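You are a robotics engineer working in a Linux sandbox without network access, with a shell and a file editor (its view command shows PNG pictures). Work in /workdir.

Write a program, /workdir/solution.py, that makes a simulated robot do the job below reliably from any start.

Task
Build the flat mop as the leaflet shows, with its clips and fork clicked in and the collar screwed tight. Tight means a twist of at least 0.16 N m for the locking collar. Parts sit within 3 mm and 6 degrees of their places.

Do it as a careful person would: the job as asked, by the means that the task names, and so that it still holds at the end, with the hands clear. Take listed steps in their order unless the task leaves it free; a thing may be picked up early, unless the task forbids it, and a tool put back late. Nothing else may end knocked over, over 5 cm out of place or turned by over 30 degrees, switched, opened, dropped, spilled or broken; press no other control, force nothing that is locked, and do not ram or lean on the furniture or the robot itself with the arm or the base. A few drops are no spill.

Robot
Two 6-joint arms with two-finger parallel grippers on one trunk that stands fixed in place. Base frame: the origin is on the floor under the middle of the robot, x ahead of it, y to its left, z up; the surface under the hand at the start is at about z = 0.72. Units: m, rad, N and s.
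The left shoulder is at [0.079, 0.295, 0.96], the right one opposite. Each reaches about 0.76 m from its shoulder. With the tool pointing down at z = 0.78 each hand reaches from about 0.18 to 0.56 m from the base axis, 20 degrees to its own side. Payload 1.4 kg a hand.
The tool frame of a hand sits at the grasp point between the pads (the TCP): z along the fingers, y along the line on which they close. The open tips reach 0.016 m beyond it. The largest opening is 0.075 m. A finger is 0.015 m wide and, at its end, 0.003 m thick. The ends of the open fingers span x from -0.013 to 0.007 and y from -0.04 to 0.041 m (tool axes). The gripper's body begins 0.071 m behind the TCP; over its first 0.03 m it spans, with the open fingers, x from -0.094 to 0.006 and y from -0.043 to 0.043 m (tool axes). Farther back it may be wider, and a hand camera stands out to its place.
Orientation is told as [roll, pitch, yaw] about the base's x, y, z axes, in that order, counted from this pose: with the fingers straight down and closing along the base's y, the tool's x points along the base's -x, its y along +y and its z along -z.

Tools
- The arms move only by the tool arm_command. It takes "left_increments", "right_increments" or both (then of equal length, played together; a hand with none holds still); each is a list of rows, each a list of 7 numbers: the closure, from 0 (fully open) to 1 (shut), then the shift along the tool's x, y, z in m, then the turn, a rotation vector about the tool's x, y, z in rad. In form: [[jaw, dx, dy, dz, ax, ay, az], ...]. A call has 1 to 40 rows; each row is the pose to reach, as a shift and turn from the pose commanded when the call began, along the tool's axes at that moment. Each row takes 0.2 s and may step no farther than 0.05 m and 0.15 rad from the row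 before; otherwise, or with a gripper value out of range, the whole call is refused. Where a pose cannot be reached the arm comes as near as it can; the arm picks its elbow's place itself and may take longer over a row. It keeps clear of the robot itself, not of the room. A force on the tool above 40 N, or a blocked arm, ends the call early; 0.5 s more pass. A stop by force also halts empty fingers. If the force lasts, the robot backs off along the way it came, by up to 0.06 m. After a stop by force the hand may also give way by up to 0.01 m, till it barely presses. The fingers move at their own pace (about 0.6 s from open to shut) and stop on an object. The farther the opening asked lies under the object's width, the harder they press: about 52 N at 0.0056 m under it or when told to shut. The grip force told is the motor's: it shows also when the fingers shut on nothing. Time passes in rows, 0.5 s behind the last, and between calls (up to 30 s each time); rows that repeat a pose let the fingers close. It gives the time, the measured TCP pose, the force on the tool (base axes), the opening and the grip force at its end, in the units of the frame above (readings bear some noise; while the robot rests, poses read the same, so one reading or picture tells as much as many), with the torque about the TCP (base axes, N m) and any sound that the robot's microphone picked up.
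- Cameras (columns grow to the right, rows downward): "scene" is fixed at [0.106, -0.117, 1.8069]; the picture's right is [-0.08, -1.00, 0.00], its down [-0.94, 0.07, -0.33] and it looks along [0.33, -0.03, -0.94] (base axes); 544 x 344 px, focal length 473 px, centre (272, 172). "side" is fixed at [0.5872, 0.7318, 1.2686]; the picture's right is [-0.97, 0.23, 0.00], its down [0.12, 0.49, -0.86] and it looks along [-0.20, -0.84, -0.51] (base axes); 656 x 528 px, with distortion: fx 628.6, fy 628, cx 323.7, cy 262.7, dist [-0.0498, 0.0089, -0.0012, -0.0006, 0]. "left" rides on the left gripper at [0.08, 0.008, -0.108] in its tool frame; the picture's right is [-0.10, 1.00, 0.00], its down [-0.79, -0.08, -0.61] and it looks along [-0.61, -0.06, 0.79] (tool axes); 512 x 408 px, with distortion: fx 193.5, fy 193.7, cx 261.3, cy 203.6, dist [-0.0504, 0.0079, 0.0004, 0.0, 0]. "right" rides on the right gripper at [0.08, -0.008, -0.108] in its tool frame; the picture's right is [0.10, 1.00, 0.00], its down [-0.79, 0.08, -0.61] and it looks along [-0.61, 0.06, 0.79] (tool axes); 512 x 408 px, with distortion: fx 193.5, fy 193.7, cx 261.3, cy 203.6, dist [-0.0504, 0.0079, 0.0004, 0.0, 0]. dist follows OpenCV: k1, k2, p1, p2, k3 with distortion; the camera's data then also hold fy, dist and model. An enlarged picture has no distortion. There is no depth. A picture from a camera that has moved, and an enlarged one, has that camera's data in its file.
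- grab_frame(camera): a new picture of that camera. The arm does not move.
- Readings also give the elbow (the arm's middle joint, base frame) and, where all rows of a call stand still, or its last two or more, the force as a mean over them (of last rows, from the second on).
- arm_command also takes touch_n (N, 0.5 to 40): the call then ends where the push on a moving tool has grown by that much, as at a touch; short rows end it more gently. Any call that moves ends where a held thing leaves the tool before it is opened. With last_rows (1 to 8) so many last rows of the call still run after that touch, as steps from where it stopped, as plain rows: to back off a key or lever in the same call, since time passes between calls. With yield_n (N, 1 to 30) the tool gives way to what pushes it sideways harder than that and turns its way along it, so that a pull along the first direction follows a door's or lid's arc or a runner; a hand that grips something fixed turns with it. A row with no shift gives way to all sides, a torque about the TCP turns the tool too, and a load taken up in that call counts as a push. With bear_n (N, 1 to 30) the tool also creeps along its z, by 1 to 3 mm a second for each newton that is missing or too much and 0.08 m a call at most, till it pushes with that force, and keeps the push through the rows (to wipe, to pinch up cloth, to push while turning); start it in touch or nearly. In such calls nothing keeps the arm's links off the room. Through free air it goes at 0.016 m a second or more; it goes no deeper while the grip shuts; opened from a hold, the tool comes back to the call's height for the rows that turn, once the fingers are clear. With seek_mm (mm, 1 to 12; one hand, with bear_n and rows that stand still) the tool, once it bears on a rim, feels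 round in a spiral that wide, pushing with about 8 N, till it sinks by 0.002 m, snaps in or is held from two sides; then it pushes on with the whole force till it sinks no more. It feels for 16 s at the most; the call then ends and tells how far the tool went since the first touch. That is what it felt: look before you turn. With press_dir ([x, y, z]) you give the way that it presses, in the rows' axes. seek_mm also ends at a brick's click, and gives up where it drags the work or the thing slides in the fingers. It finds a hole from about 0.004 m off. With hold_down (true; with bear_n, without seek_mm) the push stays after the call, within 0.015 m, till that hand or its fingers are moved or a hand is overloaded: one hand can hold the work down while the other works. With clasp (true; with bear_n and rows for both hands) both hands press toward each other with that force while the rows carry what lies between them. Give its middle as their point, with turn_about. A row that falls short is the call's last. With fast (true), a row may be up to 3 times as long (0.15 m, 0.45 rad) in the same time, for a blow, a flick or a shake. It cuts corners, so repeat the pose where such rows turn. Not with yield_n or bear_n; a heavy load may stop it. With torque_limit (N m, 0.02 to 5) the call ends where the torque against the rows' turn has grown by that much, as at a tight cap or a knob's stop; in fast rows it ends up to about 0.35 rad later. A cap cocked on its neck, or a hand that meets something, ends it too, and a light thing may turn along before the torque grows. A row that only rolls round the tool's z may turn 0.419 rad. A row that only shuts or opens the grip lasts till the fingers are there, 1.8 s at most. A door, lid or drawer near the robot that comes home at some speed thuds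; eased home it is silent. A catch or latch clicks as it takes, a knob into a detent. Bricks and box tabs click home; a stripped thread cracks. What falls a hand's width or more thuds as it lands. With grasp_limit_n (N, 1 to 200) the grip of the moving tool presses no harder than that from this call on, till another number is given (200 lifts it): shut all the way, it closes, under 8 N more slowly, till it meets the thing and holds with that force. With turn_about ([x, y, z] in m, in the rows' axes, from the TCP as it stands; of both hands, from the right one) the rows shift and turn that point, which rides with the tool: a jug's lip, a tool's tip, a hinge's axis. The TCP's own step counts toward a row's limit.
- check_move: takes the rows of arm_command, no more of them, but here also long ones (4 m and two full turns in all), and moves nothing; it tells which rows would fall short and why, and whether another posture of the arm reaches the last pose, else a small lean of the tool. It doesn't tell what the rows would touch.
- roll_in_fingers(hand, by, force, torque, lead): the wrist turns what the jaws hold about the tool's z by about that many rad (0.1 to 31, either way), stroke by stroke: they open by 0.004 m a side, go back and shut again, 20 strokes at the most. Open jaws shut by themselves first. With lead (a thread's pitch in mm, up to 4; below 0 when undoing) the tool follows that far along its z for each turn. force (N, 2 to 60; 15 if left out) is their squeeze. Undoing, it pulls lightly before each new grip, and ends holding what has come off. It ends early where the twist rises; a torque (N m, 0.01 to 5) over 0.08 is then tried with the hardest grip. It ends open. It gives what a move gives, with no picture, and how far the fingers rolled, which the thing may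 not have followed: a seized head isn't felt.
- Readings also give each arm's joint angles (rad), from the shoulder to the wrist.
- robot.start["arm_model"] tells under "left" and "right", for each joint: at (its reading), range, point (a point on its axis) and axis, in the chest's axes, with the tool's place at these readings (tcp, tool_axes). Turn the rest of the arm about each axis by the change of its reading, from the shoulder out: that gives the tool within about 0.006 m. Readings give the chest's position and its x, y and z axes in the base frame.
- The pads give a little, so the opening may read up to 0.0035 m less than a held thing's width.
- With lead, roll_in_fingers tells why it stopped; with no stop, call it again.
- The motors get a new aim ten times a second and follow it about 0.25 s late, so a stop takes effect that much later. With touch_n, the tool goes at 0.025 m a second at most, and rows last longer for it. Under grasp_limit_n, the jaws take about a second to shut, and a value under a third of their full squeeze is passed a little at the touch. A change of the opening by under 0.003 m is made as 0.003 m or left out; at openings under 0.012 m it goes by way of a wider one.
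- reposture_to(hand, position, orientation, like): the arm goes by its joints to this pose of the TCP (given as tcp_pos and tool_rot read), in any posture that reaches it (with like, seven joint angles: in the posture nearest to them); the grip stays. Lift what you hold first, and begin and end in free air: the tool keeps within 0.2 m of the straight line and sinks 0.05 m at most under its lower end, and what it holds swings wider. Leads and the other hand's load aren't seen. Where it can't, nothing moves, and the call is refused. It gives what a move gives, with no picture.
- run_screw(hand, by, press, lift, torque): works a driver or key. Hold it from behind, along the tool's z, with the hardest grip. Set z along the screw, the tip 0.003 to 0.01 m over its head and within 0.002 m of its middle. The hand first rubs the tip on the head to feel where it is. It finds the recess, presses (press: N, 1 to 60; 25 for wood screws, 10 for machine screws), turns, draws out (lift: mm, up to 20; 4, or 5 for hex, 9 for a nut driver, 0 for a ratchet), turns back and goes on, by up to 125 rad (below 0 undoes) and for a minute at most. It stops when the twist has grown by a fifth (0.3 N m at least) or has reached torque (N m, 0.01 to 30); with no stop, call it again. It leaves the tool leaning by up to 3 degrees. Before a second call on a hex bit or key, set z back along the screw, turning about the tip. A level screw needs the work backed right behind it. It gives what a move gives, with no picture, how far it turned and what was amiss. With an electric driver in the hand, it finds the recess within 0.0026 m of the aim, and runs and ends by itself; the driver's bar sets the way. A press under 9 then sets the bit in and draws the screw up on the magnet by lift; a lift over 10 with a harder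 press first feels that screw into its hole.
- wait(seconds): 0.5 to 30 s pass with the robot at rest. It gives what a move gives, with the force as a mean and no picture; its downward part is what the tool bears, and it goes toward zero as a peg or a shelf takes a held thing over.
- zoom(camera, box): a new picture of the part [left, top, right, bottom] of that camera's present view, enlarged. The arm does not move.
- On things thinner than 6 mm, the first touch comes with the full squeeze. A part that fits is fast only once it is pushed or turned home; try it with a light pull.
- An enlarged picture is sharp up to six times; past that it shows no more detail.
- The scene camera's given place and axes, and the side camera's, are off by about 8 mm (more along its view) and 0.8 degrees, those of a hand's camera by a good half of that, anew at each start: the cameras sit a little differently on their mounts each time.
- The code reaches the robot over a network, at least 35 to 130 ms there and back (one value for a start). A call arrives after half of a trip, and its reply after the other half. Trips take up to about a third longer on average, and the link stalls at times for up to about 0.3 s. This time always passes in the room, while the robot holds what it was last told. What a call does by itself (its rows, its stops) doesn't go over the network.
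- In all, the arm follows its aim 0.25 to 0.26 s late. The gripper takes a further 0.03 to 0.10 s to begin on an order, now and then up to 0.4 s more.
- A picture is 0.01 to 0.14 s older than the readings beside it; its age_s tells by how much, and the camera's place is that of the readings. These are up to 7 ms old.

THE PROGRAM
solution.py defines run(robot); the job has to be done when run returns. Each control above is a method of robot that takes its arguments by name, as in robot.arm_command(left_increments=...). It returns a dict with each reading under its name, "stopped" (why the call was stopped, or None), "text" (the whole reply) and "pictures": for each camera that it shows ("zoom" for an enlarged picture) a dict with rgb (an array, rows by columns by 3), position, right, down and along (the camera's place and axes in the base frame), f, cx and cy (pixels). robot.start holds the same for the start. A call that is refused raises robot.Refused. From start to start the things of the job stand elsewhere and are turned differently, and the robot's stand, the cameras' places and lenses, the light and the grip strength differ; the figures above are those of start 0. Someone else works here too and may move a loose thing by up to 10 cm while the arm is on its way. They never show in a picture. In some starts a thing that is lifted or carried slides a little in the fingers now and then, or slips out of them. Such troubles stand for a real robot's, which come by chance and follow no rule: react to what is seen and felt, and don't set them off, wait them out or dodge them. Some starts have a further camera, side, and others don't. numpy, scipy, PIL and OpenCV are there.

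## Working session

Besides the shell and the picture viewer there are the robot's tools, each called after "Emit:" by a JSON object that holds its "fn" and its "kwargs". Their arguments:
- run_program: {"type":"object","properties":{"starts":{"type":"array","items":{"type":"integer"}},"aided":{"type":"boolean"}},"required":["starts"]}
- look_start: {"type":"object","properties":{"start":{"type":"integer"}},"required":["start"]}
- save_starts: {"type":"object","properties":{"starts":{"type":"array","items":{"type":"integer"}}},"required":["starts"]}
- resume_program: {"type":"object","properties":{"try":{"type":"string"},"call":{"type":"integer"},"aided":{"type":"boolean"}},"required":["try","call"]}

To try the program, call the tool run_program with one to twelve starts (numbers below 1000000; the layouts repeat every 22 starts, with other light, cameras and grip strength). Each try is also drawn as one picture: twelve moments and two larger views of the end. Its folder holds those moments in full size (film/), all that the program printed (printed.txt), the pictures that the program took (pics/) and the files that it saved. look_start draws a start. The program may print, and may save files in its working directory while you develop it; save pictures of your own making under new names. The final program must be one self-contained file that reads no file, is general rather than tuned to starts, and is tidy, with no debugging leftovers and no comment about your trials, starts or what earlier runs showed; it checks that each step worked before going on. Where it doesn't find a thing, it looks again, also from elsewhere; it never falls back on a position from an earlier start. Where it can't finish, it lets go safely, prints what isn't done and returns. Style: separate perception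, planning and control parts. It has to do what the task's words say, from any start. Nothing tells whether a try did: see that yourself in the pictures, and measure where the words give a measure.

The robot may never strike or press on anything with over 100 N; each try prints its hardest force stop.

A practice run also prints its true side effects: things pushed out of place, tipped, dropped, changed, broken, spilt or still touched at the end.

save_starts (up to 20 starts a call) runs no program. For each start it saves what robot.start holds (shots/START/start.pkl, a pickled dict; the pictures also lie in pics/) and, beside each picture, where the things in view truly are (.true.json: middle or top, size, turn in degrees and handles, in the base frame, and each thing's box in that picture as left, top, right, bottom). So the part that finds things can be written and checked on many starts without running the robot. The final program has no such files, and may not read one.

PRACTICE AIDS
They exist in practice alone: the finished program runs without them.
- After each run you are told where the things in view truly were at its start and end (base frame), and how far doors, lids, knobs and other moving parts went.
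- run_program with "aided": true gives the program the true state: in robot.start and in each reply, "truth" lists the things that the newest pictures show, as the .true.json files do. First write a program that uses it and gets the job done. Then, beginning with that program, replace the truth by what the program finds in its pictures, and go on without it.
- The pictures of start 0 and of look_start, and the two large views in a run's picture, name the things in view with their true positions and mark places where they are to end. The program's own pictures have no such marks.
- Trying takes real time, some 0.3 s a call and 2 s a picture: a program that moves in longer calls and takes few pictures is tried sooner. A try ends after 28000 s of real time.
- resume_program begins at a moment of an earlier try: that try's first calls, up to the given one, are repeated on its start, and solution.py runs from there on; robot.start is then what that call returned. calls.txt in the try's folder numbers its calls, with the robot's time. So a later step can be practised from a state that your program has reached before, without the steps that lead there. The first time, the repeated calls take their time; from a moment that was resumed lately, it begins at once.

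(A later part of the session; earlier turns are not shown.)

```bash
cd /workdir && cat src/d_perception.py src/e_calibration.py src/e_search.py
```

```text
# =============================================================================
# Perception: fitting shapes to pictures
# =============================================================================

CLEAR_COLOURS = (TEAL, YELLOW, RED, WOOD)
OUTLINE_DOUBT = 0.07 * MM


def sample(image, uv):
    """The image's values at pixel places (..., 2)."""
    flat = uv.reshape(-1, 2).astype(np.float32)
    grid = np.resize(flat, (-(-max(len(flat), 1) // 1024), 1024, 2))
    values = cv2.remap(image, grid, None, cv2.INTER_LINEAR, borderMode=cv2.BORDER_REPLICATE)
    return values.reshape((-1,) + image.shape[2:])[:len(flat)].reshape(uv.shape[:-1] + image.shape[2:])


def thinned(count, most):
    return np.unique(np.linspace(0, count - 1, min(count, most)).astype(int))


def chroma(rgb):
    """Logarithms of red and of blue against green."""
    logs = np.log(rgb + 2.0)
    return logs[..., 0] - logs[..., 1], logs[..., 2] - logs[..., 1]


class View:
    """An undistorted picture with its camera's pose, the table's chroma in it and the solids that block it."""

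    def __init__(self, rgb, camera, f, centre, table_chroma, blockers=()):
        self.image = cv2.GaussianBlur(rgb.astype(np.float32), (0, 0), 0.8)
        self.camera, self.f, self.centre = camera, f, np.asarray(centre, float)
        self.table_chroma, self.blockers = table_chroma, list(blockers)

    @property
    def eye(self):
        return self.camera[:3, 3]

    def project(self, points):
        local = (points - self.eye) @ self.camera[:3, :3]
        return self.centre + self.f * local[..., :2] / np.maximum(local[..., 2:], 1e-3)

    def shows(self, uv, border=3):
        return ((uv > border) & (uv < np.array(self.image.shape[1::-1]) - 1 - border)).all(axis=-1)

    def scale(self, point):
        """Pixels for each metre at that point."""
        return self.f / max((point - self.eye) @ self.camera[:3, 2], 0.02)

    @cached_property
    def tints(self):
        """Red and blue against the table's, and the brightness against the picture's, as logarithms."""
        smooth = cv2.GaussianBlur(self.image, (0, 0), 0.9)
        red, blue = chroma(smooth)
        light = np.log(smooth.mean(axis=2) + 2)
        return red - self.table_chroma[0], blue - self.table_chroma[1], light - np.percentile(light[::8, ::8], 70)

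    @cached_property
    def likeness(self):
        """For each colour, how much each pixel looks like it, from 0 to 1."""
        red, blue, light = self.tints
        teal, scarlet = ramp(-red, 0.25, 0.5), ramp(red, 0.42, 0.65) * ramp(blue, -0.45, -0.25)
        yellow = ramp(-blue - red, 0.3, 0.55) * (1 - scarlet)
        plain = (1 - teal) * (1 - ramp(red, 0.15, 0.35))
        maps = {TEAL: teal, YELLOW: yellow, RED: scarlet,
                DARK: plain * ramp(blue - red, 0.05, 0.2) * ramp(-light, 0.25, 0.6),
                GREY: plain * ramp(blue - red, 0.0, 0.13) * ramp(light, -1.1, -0.6),
                WOOD: ramp(red - blue, 0.22, 0.4) * ramp(red, 0.08, 0.17) * (1 - scarlet) * (1 - yellow),
                METAL: plain * ramp(blue - red, -0.2, -0.05), CLOTH: plain}
        return [maps[colour].astype(np.float32) for colour in COLOURS]

    def like(self, colours, uv):
        """The likeness at pixel places (n, ..., 2) to each one's own colour (n)."""
        result = np.zeros(uv.shape[:-1], np.float32)
        for colour in np.unique(colours):
            result[colours == colour] = sample(self.likeness[colour], uv[colours == colour])
        return result

    @cached_property
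    def edge_field(self):
        """Thin edges as vectors of their doubled angle, longer where they are clearer."""
        dx, dy = (cv2.Sobel(self.image, cv2.CV_32F, *order, scale=1 / 4) for order in ((1, 0), (0, 1)))
        doubled = np.dstack([(dx * dx - dy * dy).sum(axis=2), 2 * (dx * dy).sum(axis=2)])
        power = np.linalg.norm(doubled, axis=2) + 1e-6
        strength = np.sqrt(power) / (self.image.mean(axis=2) + 25)
        ridge = strength > 0.85 * cv2.dilate(strength, np.ones((3, 3)))
        return doubled * (ridge * ramp(strength, 0.04, 0.16) / power)[..., None]


@dataclass
class Edges:
    """The edge samples of a shape that one view shows, in the shape's frame and in the picture."""
    points: np.ndarray
    uv: np.ndarray
    across: np.ndarray
    colour: np.ndarray
    outline: np.ndarray
    weight: np.ndarray
    outside: np.ndarray


def visible_edges(shape, T, view, blockers=(), most=400):
    eye = apply(inv(T), view.eye)
    ray = unit(eye - shape.edges[:, :3])
    a, b = (shape.edges[:, 6:9] * ray).sum(axis=1), (shape.edges[:, 9:12] * ray).sum(axis=1)
    flat = (shape.edges[:, 6:9] * shape.edges[:, 9:12]).sum(axis=1)
    contour, opening = a * b < 0, flat > 0.9999
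    crease = (np.minimum(a, b) > 0.17) & (opening | (flat < 0.85))
    keep = np.flatnonzero((contour | crease) & (np.abs((shape.edges[:, 3:6] * ray).sum(axis=1)) < 0.96))
    keep = keep[view.shows(view.project(apply(T, shape.edges[keep, :3])))]
    keep = keep[thinned(len(keep), most)]
    core, tangent, left, right, rest = np.split(shape.edges[keep], [3, 6, 9, 12], axis=1)
    a, b, contour, opening, flat = a[keep, None], b[keep, None], contour[keep], opening[keep], flat[keep, None]
    normal = unit(np.where(contour[:, None], left * np.abs(b) + right * np.abs(a), left + right))
    points, colour = core + rest[:, :1] * normal, rest[:, 1].astype(int)
    sharp = core + rest[:, :1] * (left + right) / (1 + np.maximum(flat, 0))
    world = apply(T, points)
    seen = ~hidden(shape.solids, eye, sharp + 0.1 * MM * normal, -0.03 * MM)
    seen &= ~hidden([*view.blockers, *blockers], view.eye, world + unit(view.eye - world) * 2.5 * MM, 1 * MM)
    seen &= (colour != DARK) | ~hidden(view.blockers, view.eye, 3 * world - 2 * view.eye, 1 * MM)
    outside = points + 2 * MM * normal
    outline = contour.copy()
    for solid, its_colour in zip(shape.solids, shape.colours):
        outline &= (colour != its_colour) | ~solid.crossed(eye, 3 * (points + 1 * MM * normal) - 2 * eye)
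    uv = view.project(world)
    along = unit(view.project(apply(T, points + 0.1 * MM * tangent)) - uv)
    across = np.c_[-along[:, 1], along[:, 0]]
    across *= np.where(((view.project(apply(T, outside)) - uv) * across).sum(axis=1) < 0, -1, 1)[:, None]
    weight = np.where(outline | opening, 1.0, 0.35)
    return Edges(*(column[seen] for column in (points, uv, across, colour, outline, weight, outside)))


def visible_skin(shape, T, view, blockers=(), most=120):
    """Points of the skin that the view shows, in the shape's frame, and their colours."""
    eye = apply(inv(T), view.eye)
    facing = (unit(eye - shape.skin[:, :3]) * shape.skin[:, 3:6]).sum(axis=1)
    skin = shape.skin[facing > 0.15 + 0.7 * (np.arange(len(facing)) * 0.618 % 1)]
    skin = skin[view.shows(view.project(apply(T, skin[:, :3])))]
    skin = skin[thinned(len(skin), most)]
    seen = ~hidden(shape.solids, eye, skin[:, :3] + 0.2 * MM * skin[:, 3:6])
    seen &= ~hidden([*view.blockers, *blockers], view.eye, apply(T, skin[:, :3]), 0.5 * MM)
    return skin[seen, :3], skin[seen, 6].astype(int)


def trace(view, edges, reach):
    """For each sample, the likeliest picture edge within reach pixels across it: its place and clearness."""
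    reach = int(np.clip(np.ceil(reach), 2, 40))
    steps = np.arange(-reach - 3, reach + 4)
    lines = edges.uv[:, None] + steps[:, None] * edges.across[:, None]
    along = np.c_[edges.across[:, 1], -edges.across[:, 0]][:, None]
    profile = sum(sample(view.image, lines + side * along) for side in (-2.6, -1.3, 0, 1.3, 2.6)) / 5
    slope = np.linalg.norm(profile[:, 2:] - profile[:, :-2], axis=2)[:, 1:-1]
    before, here, after = slope[:, :-2], slope[:, 1:-1], slope[:, 2:]
    contrast = here / (profile[:, 3:-3].mean(axis=2) + 25)
    like = view.like(edges.colour, lines)
    inner, outer = like[:, :-6], like[:, 6:]
    doubt = np.where(np.isin(edges.colour, CLEAR_COLOURS), 0.08, 0.45)[:, None]
    fitting = doubt + (1 - doubt) * inner * np.where(edges.outline[:, None], 1 - 0.9 * outer, outer)
    merit = ((here >= before) & (here > after)) * contrast / (contrast + 0.15) * fitting
    best = (merit * np.exp(-(steps[3:-3] / reach) ** 2)).argmax(axis=1)
    before, here, after, contrast, fitting, merit = (
        column[np.arange(len(best)), best] for column in (before, here, after, contrast, fitting, merit))
    offset = steps[3:-3][best] + np.clip((before - after) / (2 * np.minimum(before - 2 * here + after, -1e-6)), -0.5, 0.5)
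    clearness = (merit > 0) * ramp(contrast, 0.03, 0.11) * ramp(fitting, 0, 0.45)
    return edges.uv + offset[:, None] * edges.across, clearness


def belief(shifts, turns, axes=np.eye(3)):
    """The information on a pose that is known within these spreads along and about the given axes."""
    both = np.kron(np.eye(2), axes)
    return both @ np.diag(1 / np.r_[np.broadcast_to(shifts, 3), np.broadcast_to(turns, 3)] ** 2) @ both.T


@dataclass
class Fit:
    """A shape's pose from pictures; the pictures' own information on it and how well they bear it out."""
    pose: np.ndarray
    information: np.ndarray
    support: float
    colour: float
    count: int

    @property
    def score(self):
        return self.support * (0.4 + 0.6 * self.colour) * min(1.0, self.count / 25)


def fit_edges(shape, T, views, prior, reach=3 * MM, blockers=(), expected=None):
    """Moves the shape from T onto the views' edges; the prior holds it near the expected pose."""
    expected = T if expected is None else expected
    middle = shape.corners.mean(axis=0)
    reaches = [reach, reach]
    while reaches[-1] > 0.9 * MM:
        reaches.append(reaches[-1] * 0.6)
    for reach in reaches + reaches[-1:]:
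        found = []
        for view in views:
            edges = visible_edges(shape, T, view, blockers)
            if len(edges.points):
                scale = view.scale(apply(T, middle))
                found.append((view, edges, scale, *trace(view, edges, reach * scale)))
        for _ in range(3):
            information, pull, agreed, total, count = np.zeros((6, 6)), np.zeros(6), 0.0, 1e-9, 0
            for view, edges, scale, targets, clearness in found:
                world = apply(T, edges.points)
                local = (world - view.eye) @ view.camera[:3, :3]
                miss = ((targets - view.project(world)) * edges.across).sum(axis=1)
                slope = np.c_[edges.across, -(edges.across * local[:, :2]).sum(axis=1) / local[:, 2]]
                slope = slope * view.f / local[:, 2:] @ view.camera[:3, :3].T
                jacobian = np.c_[slope, np.cross(world - T[:3, 3], slope)]
                swelling = edges.outline * scale
                spread = np.hypot(0.35, 0.25 * reach * scale)
                weight = edges.weight * clearness / (1 + (miss / (2 * spread)) ** 2) ** 2 / (3 * spread**2)
                coupling = jacobian.T @ (weight * swelling)
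                firmness = weight @ swelling**2 + 1 / OUTLINE_DOUBT**2
                information += jacobian.T @ (jacobian * weight[:, None]) - np.outer(coupling, coupling) / firmness
                pull += jacobian.T @ (weight * miss) - coupling * (weight @ (swelling * miss)) / firmness
                agreed += edges.weight @ (clearness * (np.abs(miss) < np.hypot(0.9, 0.5 * MM * scale)))
                total, count = total + edges.weight.sum(), count + len(miss)
            T = nudge(T, np.linalg.solve(information + prior, pull + prior @ gap(T, expected)))
    likes = [np.zeros(1)]
    for view in views:
        points, colours = visible_skin(shape, T, view, blockers)
        likes.append(view.like(colours, view.project(apply(T, points))))
    return Fit(T, information, agreed / total, float(np.concatenate(likes).mean()), count)


def match(shape, poses, offsets, view, grain, blockers=(), keep=3):
    """The few poses, each shifted by one of the offsets, that look most like the view, for a grid of that grain."""
    blur = max(0.55 * grain * view.scale(apply(poses[0], shape.corners.mean(axis=0))), 0.7)
    edge_field = cv2.GaussianBlur(view.edge_field, (0, 0), blur) * max(1.0, 1.3 * blur)
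    ranked = []
    for T in poses:
        edges = visible_edges(shape, T, view, blockers, most=140)
        skin, colours = visible_skin(shape, T, view, blockers, most=50)
        if len(edges.points) < 12 or not len(skin) or not edges.outline.any():
            continue
        doubled = np.c_[edges.across[:, 0] ** 2 - edges.across[:, 1] ** 2, 2 * edges.across.prod(axis=1)]
        beside = (edges.points + (edges.outside - edges.points) * grain / (2 * MM))[edges.outline][::2]
        on_edges, inside, outside = (view.project(apply(T, points)[:, None] + offsets)
                                     for points in (edges.points, skin, beside))
        lines = np.minimum((sample(edge_field, on_edges) * doubled[:, None]).sum(axis=2), 1)
        merit = (edges.weight @ (lines * view.shows(on_edges, 0)) / edges.weight.sum()
                 + (view.like(colours, inside) * view.shows(inside, 0)).mean(axis=0)
                 - 0.7 * view.like(edges.colour[edges.outline][::2], outside).mean(axis=0))
        ranked += [(merit[k], shift(offsets[k]) @ T) for k in np.argsort(-merit)[:6]]
    best = []
    for _, T in sorted(ranked, key=lambda item: -item[0]):
        steps = [gap(T, other) for other in best]
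        if all(np.linalg.norm(step[:3]) > 2.5 * grain or np.linalg.norm(step[3:]) > 0.4 for step in steps):
            best.append(T)
            if len(best) == keep:
                break
    return best


def disc(radius, grain, u=X, v=Y):
    """Offsets on a grid in the plane of u and v."""
    steps = np.arange(-int(radius / grain), int(radius / grain) + 1) * grain
    a, b = (column.ravel() for column in np.meshgrid(steps, steps))
    return (np.outer(a, u) + np.outer(b, v))[np.hypot(a, b) <= radius]


def rest_poses(kind, place, rests=None):
    """Ways in which a part may lie with its middle over a place, turned in small steps."""
    poses = []
    for rest in kind.rests[:rests]:
        period = kind.period if abs(rest[2, 2]) > 0.99 else 2 * np.pi
        poses += [shift((*place[:2], 0)) @ turn(Z * a) @ rest for a in np.arange(0, max(period, 0.01), 12 * DEG)]
    return poses


def find_near(kind, poses, view, radius, doubt=1.0, blockers=()):
    """The best fit of a part on the table within the radius of these poses; doubt widens the camera's errors."""
    grain = max(kind.radius / 12, 2 * MM)
    prior = belief((0.02, 0.02, 1.5 * MM * doubt), (0.4 * DEG * doubt, 0.4 * DEG * doubt, 0.3))
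    starts = match(kind.shape, poses, disc(radius, grain), view, grain, blockers)
    fits = [fit_edges(kind.shape, T, [view], prior, 1.6 * grain, blockers) for T in starts]
    return max(fits, key=lambda fit: fit.score, default=Fit(poses[0], np.zeros((6, 6)), 0.0, 0.0, 0))
# =============================================================================
# Perception: where the hands truly are
# =============================================================================

def fit_fingertips(view, width):
    """Where the open fingers are in a view whose camera is given in the tool's frame."""
    shape, (right, down, along) = fingertips_shape(width), view.camera[:3, :3].T
    offsets = np.vstack([disc(15 * MM, 1.5 * MM, right, down) + depth * along for depth in mm(*range(-18, 19, 3))])
    fits = [fit_edges(shape, T, [view], belief(6 * MM, 0.4 * DEG), 2.5 * MM, expected=np.eye(4))
            for T in match(shape, [np.eye(4)], offsets, view, 2 * MM)]
    return max(fits, key=lambda fit: fit.support)


class Calibration:
    """A Kalman filter on the arms' errors, fed with the plate as seen from the hands.

    For each arm it holds six joint offsets, the shift and lean of its base and the error of its flange;
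    the last three entries are the plate's x, y and heading.
    """
    ARM_SPREAD = np.r_[0.009, 0.009, 0.009, 0.04, 0.025, 0.045, mm(6, 3, 3), 0.008, 0.008, mm(1.5, 1, 1.5), [0.005] * 3]
    SIGHT_SPREAD = np.r_[[0.9 * MM] * 3, [0.0035] * 3]

    def __init__(self):
        self.state = np.zeros(2 * len(self.ARM_SPREAD) + 3)
        self.spread = np.diag(np.r_[self.ARM_SPREAD, self.ARM_SPREAD, 1, 1, 1] ** 2)

    def errors(self, hand, state=None):
        return (self.state if state is None else state)[:-3].reshape(2, -1)[HANDS.index(hand)]

    def tool(self, hand, reading, state=None):
        """The tool's true pose at a reading."""
        errors = self.errors(hand, state)
        base = shift(errors[6:9]) @ turn(np.r_[errors[9:11], 0], ARM_BASE[hand])
        return base @ forward(hand, inverse(hand, reading)[0] + errors[:6]) @ nudge(np.eye(4), errors[11:])

    def reading(self, hand, tool):
        """The reading at which the tool truly has this pose."""
        reading = tool
        for _ in range(4):
            reading = nudge(reading, gap(self.tool(hand, reading), tool))
        return reading

    def plate(self, state=None):
        x, y, yaw = (self.state if state is None else state)[-3:]
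        return pose(rot(Z * yaw), (x, y, TABLE_Z + PLATE_TOP))

    def loosen_plate(self, spread, T=None):
        """Lets the plate have moved by about that far, to the pose T if one is given."""
        self.spread[-3:, -3:] += np.diag([spread, spread, spread / 0.1]) ** 2
        if T is not None:
            self.state[-3:] = T[0, 3], T[1, 3], heading(T[:3, 0])

    def update(self, hand, reading, fit):
        """Takes in a fit of the plate that was made with the present state."""
        in_tool = inv(self.tool(hand, reading)) @ fit.pose
        noise = np.linalg.inv(fit.information + belief(0.05, 0.3)) * 4 + np.diag(self.SIGHT_SPREAD**2)

        def miss(state):
            return gap(self.plate(state), self.tool(hand, reading, state) @ in_tool)

        state = self.state
        for _ in range(2):
            now = miss(state)
            slope = np.array([miss(state + 1e-5 * e) - now for e in np.eye(len(state))]).T / 1e-5
            gain = self.spread @ slope.T @ np.linalg.inv(slope @ self.spread @ slope.T + noise)
            state = self.state - gain @ (now + slope @ (self.state - state))
        self.state, self.spread = state, self.spread - gain @ slope @ self.spread
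# =============================================================================
# Perception: searching the table
# =============================================================================

SURE, LIKELY = 0.65, 0.4
CELL = 3 * MM
GRID = np.stack(np.meshgrid(np.arange(0.17, 0.88, CELL), np.arange(-0.9, 0.6, CELL), indexing="ij"), axis=-1)
BLOBS = {LEAFLET: (0.04, 0.035), STAND: (0.035, 0.025), CLIP: (0.014, 0.01),
         FORK: (0.018, 0.015), SOCKET: (0.04, 0.013), PIN: (0.008, 0.008), TUBE: (0.011, 0.009),
         COLLAR: (0.015, 0.014)}


@dataclass(eq=False)
class Thing:
    """A thing with its pose, and how well the pictures bore that out."""
    kind: Kind
    pose: np.ndarray
    score: float = 1.0

    @property
    def middle(self):
        return apply(self.pose, self.kind.middle)

    @property
    def hull(self):
        return self.kind.hull.moved(self.pose)

    @property
    def solids(self):
        return [solid.moved(self.pose) for solid in self.kind.shape.solids]


def from_above(view, image, height):
    """An image of the view laid out on the table's grid at a height, and the cells that the view shows."""
    points = np.dstack([GRID, np.full(GRID.shape[:2], TABLE_Z + height)])
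    uv = view.project(points)
    shown = view.shows(uv) & ((points - view.eye) @ view.camera[:3, 2] > 0.03)
    return sample(image, uv) * shown, shown


def blobs(kind, view, blockers, most):
    """Places where the view shows a patch of the part's colour and about its size, each after its clearness."""
    height, size = BLOBS[kind]
    like, shown = from_above(view, view.likeness[kind.colour], height)
    inner, outer, known = (cv2.GaussianBlur(image, (0, 0), share * size / CELL)
                           for image, share in ((like, 0.5), (like, 1.6), (shown.astype(np.float32), 1.6)))
    response = (inner - outer / np.maximum(known, 0.3)) * shown
    peaks = (response > 0.12) & (response == cv2.dilate(response, np.ones((2 * int(1.5 * size / CELL) + 1,) * 2)))
    places = np.c_[GRID[peaks], np.full(peaks.sum(), TABLE_Z + height)]
    free = ~hidden([*view.blockers, *blockers], view.eye, places, 6 * MM)
    return sorted(zip(response[peaks][free], places[free]), key=lambda blob: -blob[0])[:most]


def teal_patches(view):
    """The middles of the largest patches of the plate's colour."""
    like = cv2.GaussianBlur(from_above(view, view.likeness[TEAL], PLATE_TOP)[0], (0, 0), 2)
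    outlines = cv2.findContours((like > 0.4).astype(np.uint8), cv2.RETR_EXTERNAL, cv2.CHAIN_APPROX_SIMPLE)[0]
    middles = [cv2.minAreaRect(outline)[0] for outline in sorted(outlines, key=cv2.contourArea, reverse=True)[:3]]
    return [np.r_[GRID[int(row), int(column)], TABLE_Z + PLATE_TOP] for column, row in middles]


def search(kind, views, known, most, rests=1, doubt=3.0, found=()):
    """The things of a kind that the views show apart from the known ones, with those found before; clearest first."""
    found, blockers = list(found), [solid for thing in known for solid in thing.solids]
    places = [(*blob, view) for view in views for blob in blobs(kind, view, blockers, most + 2)]
    for _, place, view in sorted(places, key=lambda item: -item[0])[:3 * most + 6]:
        sure = [thing for thing in found if thing.score > SURE]
        if len(sure) >= most:
            break
        if any(np.linalg.norm((thing.middle - place)[:2]) < 0.035 for thing in sure):
            continue
        radius = 0.01 + 0.45 * BLOBS[kind][1] + kind.radius / 4
        fit = find_near(kind, rest_poses(kind, place, rests), view, radius, doubt, blockers)
        new = Thing(kind, fit.pose, fit.score * standing_out(kind, fit.pose, view))
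        same = [thing for thing in found if np.linalg.norm((thing.middle - new.middle)[:2]) < max(0.027, kind.radius)]
        if all(new.score > thing.score for thing in same):
            found = [thing for thing in found if thing not in same] + [new]
    return sorted(found, key=lambda thing: -thing.score)


def standing_out(kind, T, view):
    """How much of the shape's outline has another colour beside it."""
    edges = visible_edges(kind.shape, T, view)
    ours = edges.outline & (edges.colour == kind.colour)
    if not ours.any():
        return 0.0
    beside = edges.points + 2 * (edges.outside - edges.points)
    return 1 - 0.6 * view.like(edges.colour[ours], view.project(apply(T, beside[ours]))).mean()


def bare_table(views):
    """The cells in which some view shows nothing but the table."""
    bare = np.zeros(GRID.shape[:2], bool)
    for view in views:
        red, blue, light = view.tints
        plain = (np.abs(blue - red) < 0.11) & (np.abs(red) < 0.07) & (light > -1.2)
        bare |= from_above(view, plain.astype(np.float32), 0)[0] > 0.5
    return cv2.medianBlur(bare.astype(np.uint8), 5) > 0


def right_edge(bare):
    """The y at which the table ends on the right, where a wall may stand."""
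    share = bare[(GRID[:, 0, 0] > 0.25) & (GRID[:, 0, 0] < 0.58)].mean(axis=0)
    solid = np.convolve(share > 0.45, np.ones(15), "full")[14:] == 15
    return GRID[0, solid.argmax(), 1]


def hole_darkness(T, view):
    """How much darker the view is in the socket's cross hole than around it; middling if it shows none."""
    eye = apply(inv(T), view.eye)
    centre = np.array([np.sign(eye[0]) * 11.8 * MM, 0, HINGE_HEIGHT - FORK_BASE])
    if abs(unit(eye - centre)[0]) < 0.3:
        return 0.15
    inside, around = (np.median(sample(view.tints[2], view.project(apply(T, centre + ring(r, 0, 12) @ ALONG_X.T))))
                      for r in mm(1.3, 5.5))
    return float(around - inside)
```

```bash
cd /workdir && cat src/e_vision.py src/f_planning.py src/g_transfer.py
```

```text
# =============================================================================
# Perception: the cameras and what is known of the table
# =============================================================================

def camera_pose(picture):
    axes = np.c_[picture["right"], picture["down"], picture["along"]]
    return pose(Rotation.from_matrix(axes).as_matrix(), picture["position"])


def around(point, radius):
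    return point + radius * np.vstack([np.eye(3), -np.eye(3)])


def table_patch(xs, ys):
    return np.array(list(itertools.product(xs, ys, (TABLE_Z, TABLE_Z + 0.05))))


class Cameras:
    """Takes enlarged pictures of chosen places and gives each one its camera's true pose."""

    def __init__(self, link, arms):
        self.link, self.arms = link, arms
        self.lenses = link.readings["pictures"]
        self.mounts = {name: camera_pose(lens) for name, lens in self.lenses.items()}
        for hand, arm in arms.items():
            self.mounts[hand] = inv(arm.reading) @ self.mounts[hand]
        self.chromas = {name: (0.0, 0.0) for name in self.lenses}

    def pose(self, name):
        return self.arms[name].tool @ self.mounts[name] if name in HANDS else self.mounts[name]

    def frame(self, name, points):
        """The part of the camera's plain picture that holds these points."""
        lens = self.lenses[name]
        size = np.array(lens["rgb"].shape[1::-1])
        if points is None:
            return [0, 0, *map(int, size)]
        local = apply(inv(self.pose(name)), points)
        rays = np.clip(local[:, :2] / np.maximum(local[:, 2:], 0.01), -1.6, 1.6)
        k1, k2 = lens.get("dist", (0, 0))[:2]
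        squares = (rays**2).sum(axis=1, keepdims=True)
        uv = np.clip((lens["cx"], lens["cy"]) + lens["f"] * rays * (1 + k1 * squares + k2 * squares**2), 0, size)
        half = size / 2 * np.clip((np.ptp(uv, axis=0) / size).max(), 1 / 6, 1)
        middle = np.clip((uv.min(axis=0) + uv.max(axis=0)) / 2, half, size - half)
        return [int(v) for v in np.r_[middle - half, middle + half]]

    def look(self, name, points=None):
        reply = self.link.call("zoom", camera=name, box=self.frame(name, points))
        picture, blockers = reply["pictures"]["zoom"], []
        for hand, arm in self.arms.items():
            solids = finger_solids(arm.width) + ([] if hand == name else HAND_BODY if name not in HANDS else [])
            if hand == name or name not in HANDS:
                blockers += [solid.moved(arm.tool) for solid in solids]
        return View(picture["rgb"], self.pose(name), picture["f"], (picture["cx"] - 0.5, picture["cy"] - 0.5),
                    self.chromas[name], blockers)

    def balance(self, name):
        """Learns the table's colour in this camera's pictures; gives its whole view."""
        view = self.look(name)
        uv = view.project(disc(0.2, 0.01) + (0.45, -0.1, TABLE_Z))
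        self.chromas[name] = view.table_chroma = np.median(chroma(sample(view.image, uv[view.shows(uv)])), axis=1)
        return view

    def fit_mount(self, hand):
        """Corrects a hand camera's place by the open fingers that it shows; tells whether they were clear."""
        arm = self.arms[hand]
        view = self.look(hand, apply(arm.tool, mm((20, 57, 10), (-20, -57, 10))))
        view.camera, view.blockers = self.mounts[hand], []
        fit = fit_fingertips(view, arm.width)
        if fit.support > 0.8:
            self.mounts[hand] = inv(fit.pose) @ self.mounts[hand]
        return fit.support > 0.8

    def tiles(self, name):
        """Views that together cover the table."""
        return [self.look(name, table_patch(xs, (y - 0.23, y + 0.23)))
                for y in (-0.45, -0.08, 0.29) for xs in ((0.2, 0.52), (0.46, 0.8))]


class World:
    """Where the plate, the parts and the things around them are."""

    def __init__(self, calibration):
        self.calibration = calibration
        self.built, self.loose = [], []
        self.stand = self.leaflet = self.bare = None
        self.wall = -0.55

    @property
    def plate(self):
        return self.calibration.plate()

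    def built_things(self):
        return [Thing(PLATE, self.plate)] + [Thing(kind, self.plate @ seat) for kind, seat in self.built]

    def fixtures(self):
        return self.built_things() + [thing for thing in (self.stand, self.leaflet) if thing]

    def assembly(self):
        return sum((kind.shape.moved(seat) for kind, seat in self.built), PLATE.shape)

    def free_seats(self, step):
        return [seat for seat in step.seats if not any(seat is taken for _, taken in self.built)]

    def obstacles(self, without=None):
        solids = [box((-1, -2, 0), (2, self.wall + 0.01, 2)), box((-1, 0.58, 0), (2, 2, 1.05))]
        solids += [solid for thing in self.built_things() for solid in thing.solids]
        solids += [thing.hull.grown(5 * MM) for thing in self.loose if thing is not without]
        return solids + [thing.hull.grown(margin) for thing, margin in ((self.stand, 2 * MM), (self.leaflet, 0.015)) if thing]

    def blockers(self, without=None):
        return [solid for thing in self.fixtures() + self.loose if thing is not without for solid in thing.solids]


@dataclass
class Load:
    """A part in a hand, with its pose in the tool's frame."""
    hand: str
    kind: Kind
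    pose: np.ndarray
    width: float

    @property
    def cloud(self):
        return apply(self.pose, self.kind.cloud)


def find_plate(cameras, wide):
    """The plate's pose as the scene camera sees it."""
    fits = []
    for place in teal_patches(wide):
        view = cameras.look("scene", around(place, 0.19))
        fits.append(find_near(PLATE, rest_poses(PLATE, place), view, 0.06, 10))
        if fits[-1].score > SURE:
            break
    best = max(fits, key=lambda fit: fit.score, default=None)
    if best is None or best.score < LIKELY:
        raise Trouble("the plate is not in sight")
    return best.pose


def sight_plate(cameras, world, hand, radius=0.0, close_ups=(), load=None):
    """Fits the plate in a hand's view, which corrects both its place and the arm's errors; gives its pose.

    With a radius, it is first searched for that far around its last place.
    """
    arm, T = cameras.arms[hand], world.plate
    views = [cameras.look(hand, np.vstack([around(corner, 0.01 + radius) for corner in world.built_things()[0].hull.corners])),
             *close_ups]
    things = world.loose + [world.stand] + [load and Thing(load.kind, arm.tool @ load.pose)]
    blockers = [solid for thing in things if thing for solid in thing.solids]
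    if radius:
        T = find_near(PLATE, [T @ turn(Z * a * radius) for a in (-2, 0, 2)], views[0], radius, 10, blockers).pose
    fit = fit_edges(world.assembly(), T, views, belief(0.01, 0.05), 4 * MM, blockers)
    if fit.score < 0.5:
        raise Trouble("the plate is not where it was")
    in_tool = inv(arm.tool) @ fit.pose
    world.calibration.update(hand, arm.reading, fit)
    return arm.tool @ in_tool


def sight_load(view, tool, load, blockers=(), afresh=False):
    """The pose of a held part in the tool's frame; afresh, it is searched for as if it had slid or swung."""
    pads = tool @ shift(PADS)
    shape = load.kind.shape.moved(shift(-PADS) @ load.pose)
    prior = belief(mm(3, 0.6, 3), np.array([1.5, 6, 1.5]) * DEG, tool[:3, :3])
    fit = fit_edges(shape, pads, [view], prior, 2.5 * MM, blockers)
    if afresh or fit.score < SURE:
        swung = [pads @ turn(Y * a * DEG) for a in range(-42, 43, 6)]
        starts = match(shape, swung, disc(0.014, 2 * MM, tool[:3, 0], tool[:3, 2]), view, 2 * MM, blockers)
        fits = [fit_edges(shape, T, [view], prior, 3 * MM, blockers) for T in starts]
        best = max(fits, key=lambda other: other.score, default=fit)
        fit = best if best.score > fit.score + 0.03 else fit
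    if fit.score < 0.35:
        raise Trouble(f"the {load.kind.name} is not seen in the fingers")
    return inv(tool) @ fit.pose @ shift(-PADS) @ load.pose


def sight_thing(cameras, world, hand, thing, radius):
    """The fit of a loose thing within the radius of its last place, in a hand's view."""
    kind, blockers = thing.kind, world.blockers(thing)
    view = cameras.look(hand, np.vstack([around(corner, radius + 0.005) for corner in thing.hull.corners]))
    lean = 2 * DEG if kind is TUBE else 0.6 * DEG
    prior = belief((0.02, 0.02, 2.5 * MM), (lean, lean, 0.3))
    turns = (0,) if not kind.period and thing.pose[2, 2] > 0.9 else (-10, 0, 10)
    poses = [turn(Z * a * DEG, thing.middle) @ thing.pose for a in turns]
    fits = [fit_edges(kind.shape, T, [view], prior, 3 * MM, blockers)
            for T in match(kind.shape, poses, disc(radius, 2 * MM), view, 2 * MM, blockers, keep=2)]
    if kind is not TUBE and all(fit.score < 0.7 for fit in fits):
        fits.append(find_near(kind, rest_poses(kind, thing.middle, 1), view, radius, 2, blockers))
    fit = max(fits, key=lambda fit: fit.score, default=None)
    if fit is None or fit.score < LIKELY:
        raise Trouble(f"the {kind.name} is not where it was")
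    if kind is SOCKET and abs(fit.pose[2, 2]) > 0.9:
        across = fit_edges(kind.shape, fit.pose @ turn(Z * np.pi / 2), [view], prior, 2 * MM, blockers)
        fit = max((fit, across), key=lambda fit: hole_darkness(fit.pose, view))
    return fit
# =============================================================================
# Planning: room to move
# =============================================================================

BODY_MARGIN = 3 * MM
LINK_BALLS = ([(1, Z * z, 0.05) for z in np.linspace(0, UPPER_ARM, 6)]
              + [(2, rot(-Y * FOREARM_BEND)[:, 2] * z + X * -0.02, 0.05) for z in np.linspace(0, FOREARM, 8)]
              + [(3, mm(0, 0, 20), 0.045), (3, mm(-60, 0, 74), 0.045), (3, mm(-60, 0, 30), 0.04)])
HAND_BALLS = [(6, mm(*point), radius * MM) for *point, radius in (
    (-44, 0, -165, 45), (-44, 0, -115, 50), (-70, 0, -70, 62), (-15, 0, -70, 62), (-20, 0, -20, 55),
    (20, 0, -122, 25), (55, 0, -122, 25), (91, 0, -121, 30))]
FURNITURE = [box((-0.15, -0.44, 0), (0.165, 0.44, 0.875)), box((-0.07, -0.05, 0), (0.03, 0.05, 2)),
             box((-1, -2, 0), (2, 2, TABLE_Z))]
JOINT_ROOM, SPARE_REACH = 0.05, 0.006


def balls(frames, layout):
    """The centres (..., n, 3) and radii of balls that ride on an arm's links."""
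    link, offset, radius = (np.array(column) for column in zip(*layout))
    frames = frames[..., link, :, :]
    return (frames[..., :3, :3] @ offset[..., None])[..., 0] + frames[..., :3, 3], radius


class Space:
    """The room that one arm has among solids and beside the other arm; errors are those of its calibration."""

    def __init__(self, hand, errors, solids, other_joints):
        self.hand, self.errors, self.solids = hand, errors, FURNITURE + list(solids)
        self.other = balls(links(other_hand(hand), other_joints), LINK_BALLS + HAND_BALLS)

    def strain(self, poses):
        """For tool poses (..., 4, 4): 0 with room in all joints, more near a limit, infinite out of reach."""
        q, _, spare = inverse(self.hand, shift(-self.errors[6:9]) @ poses)
        q = q - self.errors[:6]
        room = np.delete(np.minimum(q - JOINT_LOW, JOINT_HIGH - q), 2, axis=-1).min(axis=-1)
        strain = ramp(room, 0.3, JOINT_ROOM) ** 2 + ramp(spare, 0.05, SPARE_REACH) ** 2
        return np.where((room > JOINT_ROOM) & (spare > SPARE_REACH), strain, np.inf)

    def clearance(self, q, width, load=None, enough=0.03):
        """For joint angles (m, 6): how far arm, hand and load (points in the tool frame) stay from everything."""
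        frames = links(self.hand, np.atleast_2d(q))
        local = hand_cloud(width) if load is None else np.vstack([hand_cloud(width), load])
        centres, radii = balls(frames, LINK_BALLS[2:])
        points = np.concatenate([centres, local @ frames[:, 6, :3, :3].transpose(0, 2, 1) + frames[:, 6, None, :3, 3]], 1)
        radii = np.r_[radii, np.full(len(BODY_CLOUD), BODY_MARGIN), np.zeros(len(local) - len(BODY_CLOUD))]
        low, high = (points - radii[:, None]).min(axis=1) - enough, (points + radii[:, None]).max(axis=1) + enough
        least = np.full(len(points), enough)
        for solid in self.solids:
            near = ((solid.low < high) & (solid.high > low)).all(axis=1)
            if near.any():
                least[near] = np.minimum(least[near], (solid.distance(points[near]) - radii).min(axis=1))
        outer = np.r_[:len(LINK_BALLS) - 2, len(LINK_BALLS) - 2:len(radii):7]
        apart = cdist(points[:, outer].reshape(-1, 3), self.other[0]).reshape(len(points), len(outer), -1)
        return np.minimum(least, (apart - radii[outer, None] - self.other[1]).min(axis=(1, 2)) - 0.015)

    def clearance_at(self, poses, width, load=None):
        """The clearance at tool poses (..., 4, 4)."""
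        q = inverse(self.hand, poses)[0]
        return self.clearance(q.reshape(-1, 6), width, load).reshape(q.shape[:-1])

    def route(self, start, goal, width, load=None, margin=0.022):
        """Joint angles to pass through from start to goal, or None: the shortest free way in a lazy roadmap."""
        ends = np.array([start, goal])
        tools = forward(self.hand, ends)
        allowed = np.minimum(self.clearance(ends, width, load), margin) - 2 * MM
        nodes = [start, goal]
        for T in tools:
            inward = unit((ARM_BASE[self.hand] - T[:3, 3]) * (1, 1, 0))
            for step in (0.04 * Z, 0.09 * Z, 0.16 * Z + 0.04 * inward, 0.1 * Z + 0.1 * inward, -0.07 * T[:3, 2],
                         -0.14 * T[:3, 2]):
                if inverse(self.hand, shift(step) @ T)[2] > 0:
                    nodes.append(inverse(self.hand, shift(step) @ T)[0])
        chance = np.random.default_rng(0)
        nodes += list(start + (goal - start) * chance.random((60, 1))
                      + chance.normal((0, -0.35, 0, 0, 0, 0), (0.35, 0.3, 0.3, 0.3, 0.2, 0.3), (60, 6)))
        nodes = np.clip(nodes, JOINT_LOW + 0.05, JOINT_HIGH - 0.05)
        nodes[:, 2] = np.maximum(nodes[:, 2], FOREARM_BEND + 0.35)
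        nodes[:2] = ends

        def free(q):
            places = forward(self.hand, q)[:, None, :3, 3]
            needed = (allowed + 0.15 * np.linalg.norm(places - tools[:, :3, 3], axis=-1)).min(axis=1)
            return self.clearance(q, width, load) > np.minimum(needed, margin)

        nodes = nodes[np.r_[True, True, free(nodes[2:])]]
        length = joint_distance(nodes[:, None], nodes)
        cost, checked = length + 0.05, set()
        for _ in range(300):
            before = dijkstra(cost, indices=0, return_predecessors=True)[1]
            if before[1] < 0:
                break
            path = [1]
            while path[0] != 0:
                path.insert(0, before[path[0]])
            for a, b in zip(path, path[1:]):
                if (a, b) not in checked:
                    checked.add((a, b))
                    if not free(np.linspace(nodes[a], nodes[b], int(length[a, b] / 0.015) + 3)[1:-1]).all():
                        cost[a, b] = cost[b, a] = np.inf
                        break
            else:
                return nodes[path]
        return None


def joint_distance(a, b):
    """About how far the hand's parts travel between two postures."""
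    return np.linalg.norm((a - b) * (0.5, 0.5, 0.45, 0.25, 0.18, 0.12), axis=-1)


def other_hand(hand):
    return HANDS[hand == "left"]


def parked(hand):
    """Joint angles with the arm folded back and its camera over the table."""
    return np.array([-0.3 if hand == "left" else 0.3, -0.75, 2.2, 1.05, 0, 0])


def viewpoints(space, target, distances, width, load=None, margin=0.03, count=400):
    """Free joint angles at which the hand's camera sees a target past the fingers, the nearest distances first."""
    chance, sight, found = np.random.default_rng(1), unit((-0.35, 0, 0.94)), []
    for distance in distances:
        yaws = heading(target - ARM_BASE[space.hand]) + chance.uniform(-1.4, 1.4, count)
        R = spins(Z, yaws) @ spins(-Y, chance.uniform(-0.5, 0.9, count)) @ TOOL_DOWN
        poses = transforms(R, target - R @ (CAMERA + distance * sight))
        poses = poses[space.strain(poses) < 0.7][:40]
        if len(poses):
            found += list(inverse(space.hand, poses[space.clearance_at(poses, width, load) >= margin])[0])
        if len(found) >= 25:
            break
    return found
# =============================================================================
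# Planning: how a part gets to its seat
# =============================================================================

HOVER, STAND_OFF, FINGER_GAP = mm(4, 60, 20)
REGRASP_COST = 2.5


@dataclass(eq=False)
class Station:
    """A pose in which a part lies or may be put, and the shift from there to where it is free of it."""
    pose: np.ndarray
    out: np.ndarray
    seat: np.ndarray = None


@dataclass
class Visit:
    """A hand at a station, with the part's pose there and the grasp on it."""
    hand: str
    station: Station
    pose: np.ndarray
    grasp: Grasp

    @property
    def tool(self):
        return self.pose @ self.grasp.tool


def seat_stations(world, step):
    return [Station(world.plate @ seat, -(step.depth + HOVER) * (world.plate @ seat)[:3, :3] @ step.way, seat)
            for seat in world.free_seats(step)]


def free_spots(world, radius, most, without=None):
    """Bare places on the table with that much room around them, spread out, the roomiest first."""
    room = cv2.distanceTransform(world.bare.astype(np.uint8), cv2.DIST_L2, 3)[::5, ::5].ravel() * CELL
    places = GRID[::5, ::5].reshape(-1, 2)
    keep = (room > radius) & (np.abs(places[:, 0] - 0.45) < 0.19) & (np.abs(places[:, 1]) < 0.5)
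    places = np.c_[places[keep], np.full(keep.sum(), TABLE_Z + 0.01)]
    apart = np.min([solid.distance(places) for solid in world.obstacles(without)], axis=0)
    spots = []
    for k in np.argsort(-np.minimum(apart, 0.07) + 0.1 * np.abs(places[:, 0] - 0.42) + 0.03 * np.abs(places[:, 1])):
        if apart[k] > radius + 0.012 and all(np.linalg.norm(places[k] - spot) > 0.07 for spot in spots):
            spots.append(places[k])
    return spots[:most]


def relay_stations(world, kind, without=None):
    """Where a part can be put down to be taken anew."""
    rests = {FORK: kind.rests[:2], TUBE: []}.get(kind, kind.rests[:1])
    poses = [shift((*spot[:2], 0)) @ turn(Z * yaw) @ rest for spot in free_spots(world, 0.012 + kind.radius / 2, 14, without)
             for rest in rests for yaw in np.arange(0, max(kind.period if rest[2, 2] > 0.99 else 6.28, 0.1), 30 * DEG)]
    if kind is COLLAR:
        poses.append(world.stand.pose @ shift(STAND_HEIGHT * Z))
    return [Station(T, 0.02 * Z) for T in poses]


class Transfer:
    """Finds the cheapest chain of grasps over stations to a seat. Collisions are checked only where it matters."""

    def __init__(self, kind, stations, spaces, grasps):
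        self.stations, self.spaces, self.grasps = stations, spaces, grasps
        self.parts = np.array([station.pose for station in stations])[:, None] @ kind.twins
        self.tools = self.parts[:, :, None] @ np.array([grasp.tool for grasp in grasps])
        self.final = np.array([station.seat is not None for station in stations])
        self.outs = np.array([station.out for station in stations])
        self.cost = np.full((len(spaces),) + self.tools.shape[:3], np.inf)
        self.checked = np.zeros(self.cost.shape, bool)
        lowest = (self.tools[..., 2, :3] @ Solid(hand_cloud(0.03)).corners[ConvexHull(hand_cloud(0.03)).vertices].T).min(-1)
        index = np.nonzero((self.tools[..., 2, 2] < 0.2) & (lowest + self.tools[..., 2, 3] > TABLE_Z))
        tools = self.tools[index]
        tilt, sight = np.arccos(np.clip(-tools[:, 2, 2], -1, 1)), np.arccos(-tools[:, 2, :3] @ unit(PADS - CAMERA))
        awkward = (tilt**2 + 0.6 * ramp(sight, 50 * DEG, 90 * DEG)) * (1 + self.final[index[0]])
        awkward += np.array([grasp.cost for grasp in grasps])[index[2]] / 2
        for cost, space in zip(self.cost, spaces):
            cost[index] = awkward + space.strain(self.ways(tools, self.outs[index[0]])).max(axis=1) * 0.6

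    @staticmethod
    def ways(tools, outs):
        """For tool poses at stations (n, 4, 4): these, and the ends of the ways with the part and without it."""
        poses = np.repeat(tools[:, None], 3, axis=1)
        poses[:, 1, :3, 3] += outs
        poses[:, 2, :3, 3] -= STAND_OFF * tools[:, :3, 2]
        return poses

    def check(self, h, s, g, rank):
        """Adds the collisions to the costs of a hand's most promising visits at a station."""
        rank = np.where(self.checked[h, s], np.inf, self.cost[h, s] + rank)
        rank[:, g] -= 0.3
        order = np.argsort(rank, axis=None)[:8]
        v, g = np.unravel_index(order[np.isfinite(rank.ravel()[order])], rank.shape)
        ends = self.ways(self.tools[s, v, g], self.outs[s])
        poses = np.concatenate([ends, (ends[:, :1] + ends[:, 1:]) / 2], axis=1)
        clear = self.spaces[h].clearance_at(poses, max(self.grasps[k].width for k in g) + FINGER_GAP).min(axis=1)
        self.cost[h, s, v, g] += np.where(clear > 0.5 * MM, 0.5 * ramp(clear, 5 * MM, 0), np.inf)
        self.checked[h, s, v, g] = True

    def first_visit(self, held=None):
        """The visit that picks the part up at the first station or, held = (hand, grasp) as indices, puts it down."""
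        for _ in range(400):
            visits = self.cost.min(axis=2)
            value = np.where(self.final, 0, np.inf)
            for _ in range(4):
                carried = (visits + value[:, None]).min(axis=1)
                value = np.where(self.final, 0, REGRASP_COST + (visits + carried[:, None]).min(axis=(0, 2)))
            carried = (visits + value[:, None]).min(axis=1)
            if not np.isfinite(carried[held] if held else value[0]):
                break
            chain, s, grip = [], 0, held
            while not chain or not self.final[s]:
                if grip is None:
                    grip = np.unravel_index((visits[:, s] + carried).argmin(), carried.shape)
                    chain.append((grip[0], s, grip[1], carried[grip[0]]))
                (h, g), before = grip, s
                s = (visits[h, :, g] + value).argmin()
                chain.append((h, s, g, visits[h, before] if len(chain) else np.where(np.arange(len(self.grasps)) == g, 0, np.inf)))
                grip = None
            open_ones = [(h, s, g, rank) for h, s, g, rank in chain if not self.checked[h, s, self.cost[h, s, :, g].argmin(), g]]
            if not open_ones:
                self.chain = [Visit(self.spaces[h].hand, self.stations[s], self.parts[s, self.cost[h, s, :, g].argmin()],
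                                    self.grasps[g]) for h, s, g, _ in chain]
                self.total = carried[held] if held else value[0] - REGRASP_COST
                return self.chain[0]
            for entry in open_ones:
                self.check(*entry)
        raise Trouble("no way to the seat was found")


def spaces_for(world, without=None):
    return [Space(hand, world.calibration.errors(hand), world.obstacles(without), parked(other_hand(hand)))
            for hand in HANDS]


def plan_pick(world, step, thing):
    lift = STAND_HEIGHT + 0.01 if thing.kind is TUBE else 0.03
    stations = [Station(thing.pose, lift * Z)] + seat_stations(world, step) + relay_stations(world, step.kind, thing)
    return Transfer(step.kind, stations, spaces_for(world, thing), step.kind.grasps).first_visit()


def plan_place(world, step, hand, grasp):
    stations = seat_stations(world, step) + relay_stations(world, step.kind)
    return Transfer(step.kind, stations, spaces_for(world), [grasp] + step.kind.grasps).first_visit((HANDS.index(hand), 0))
```

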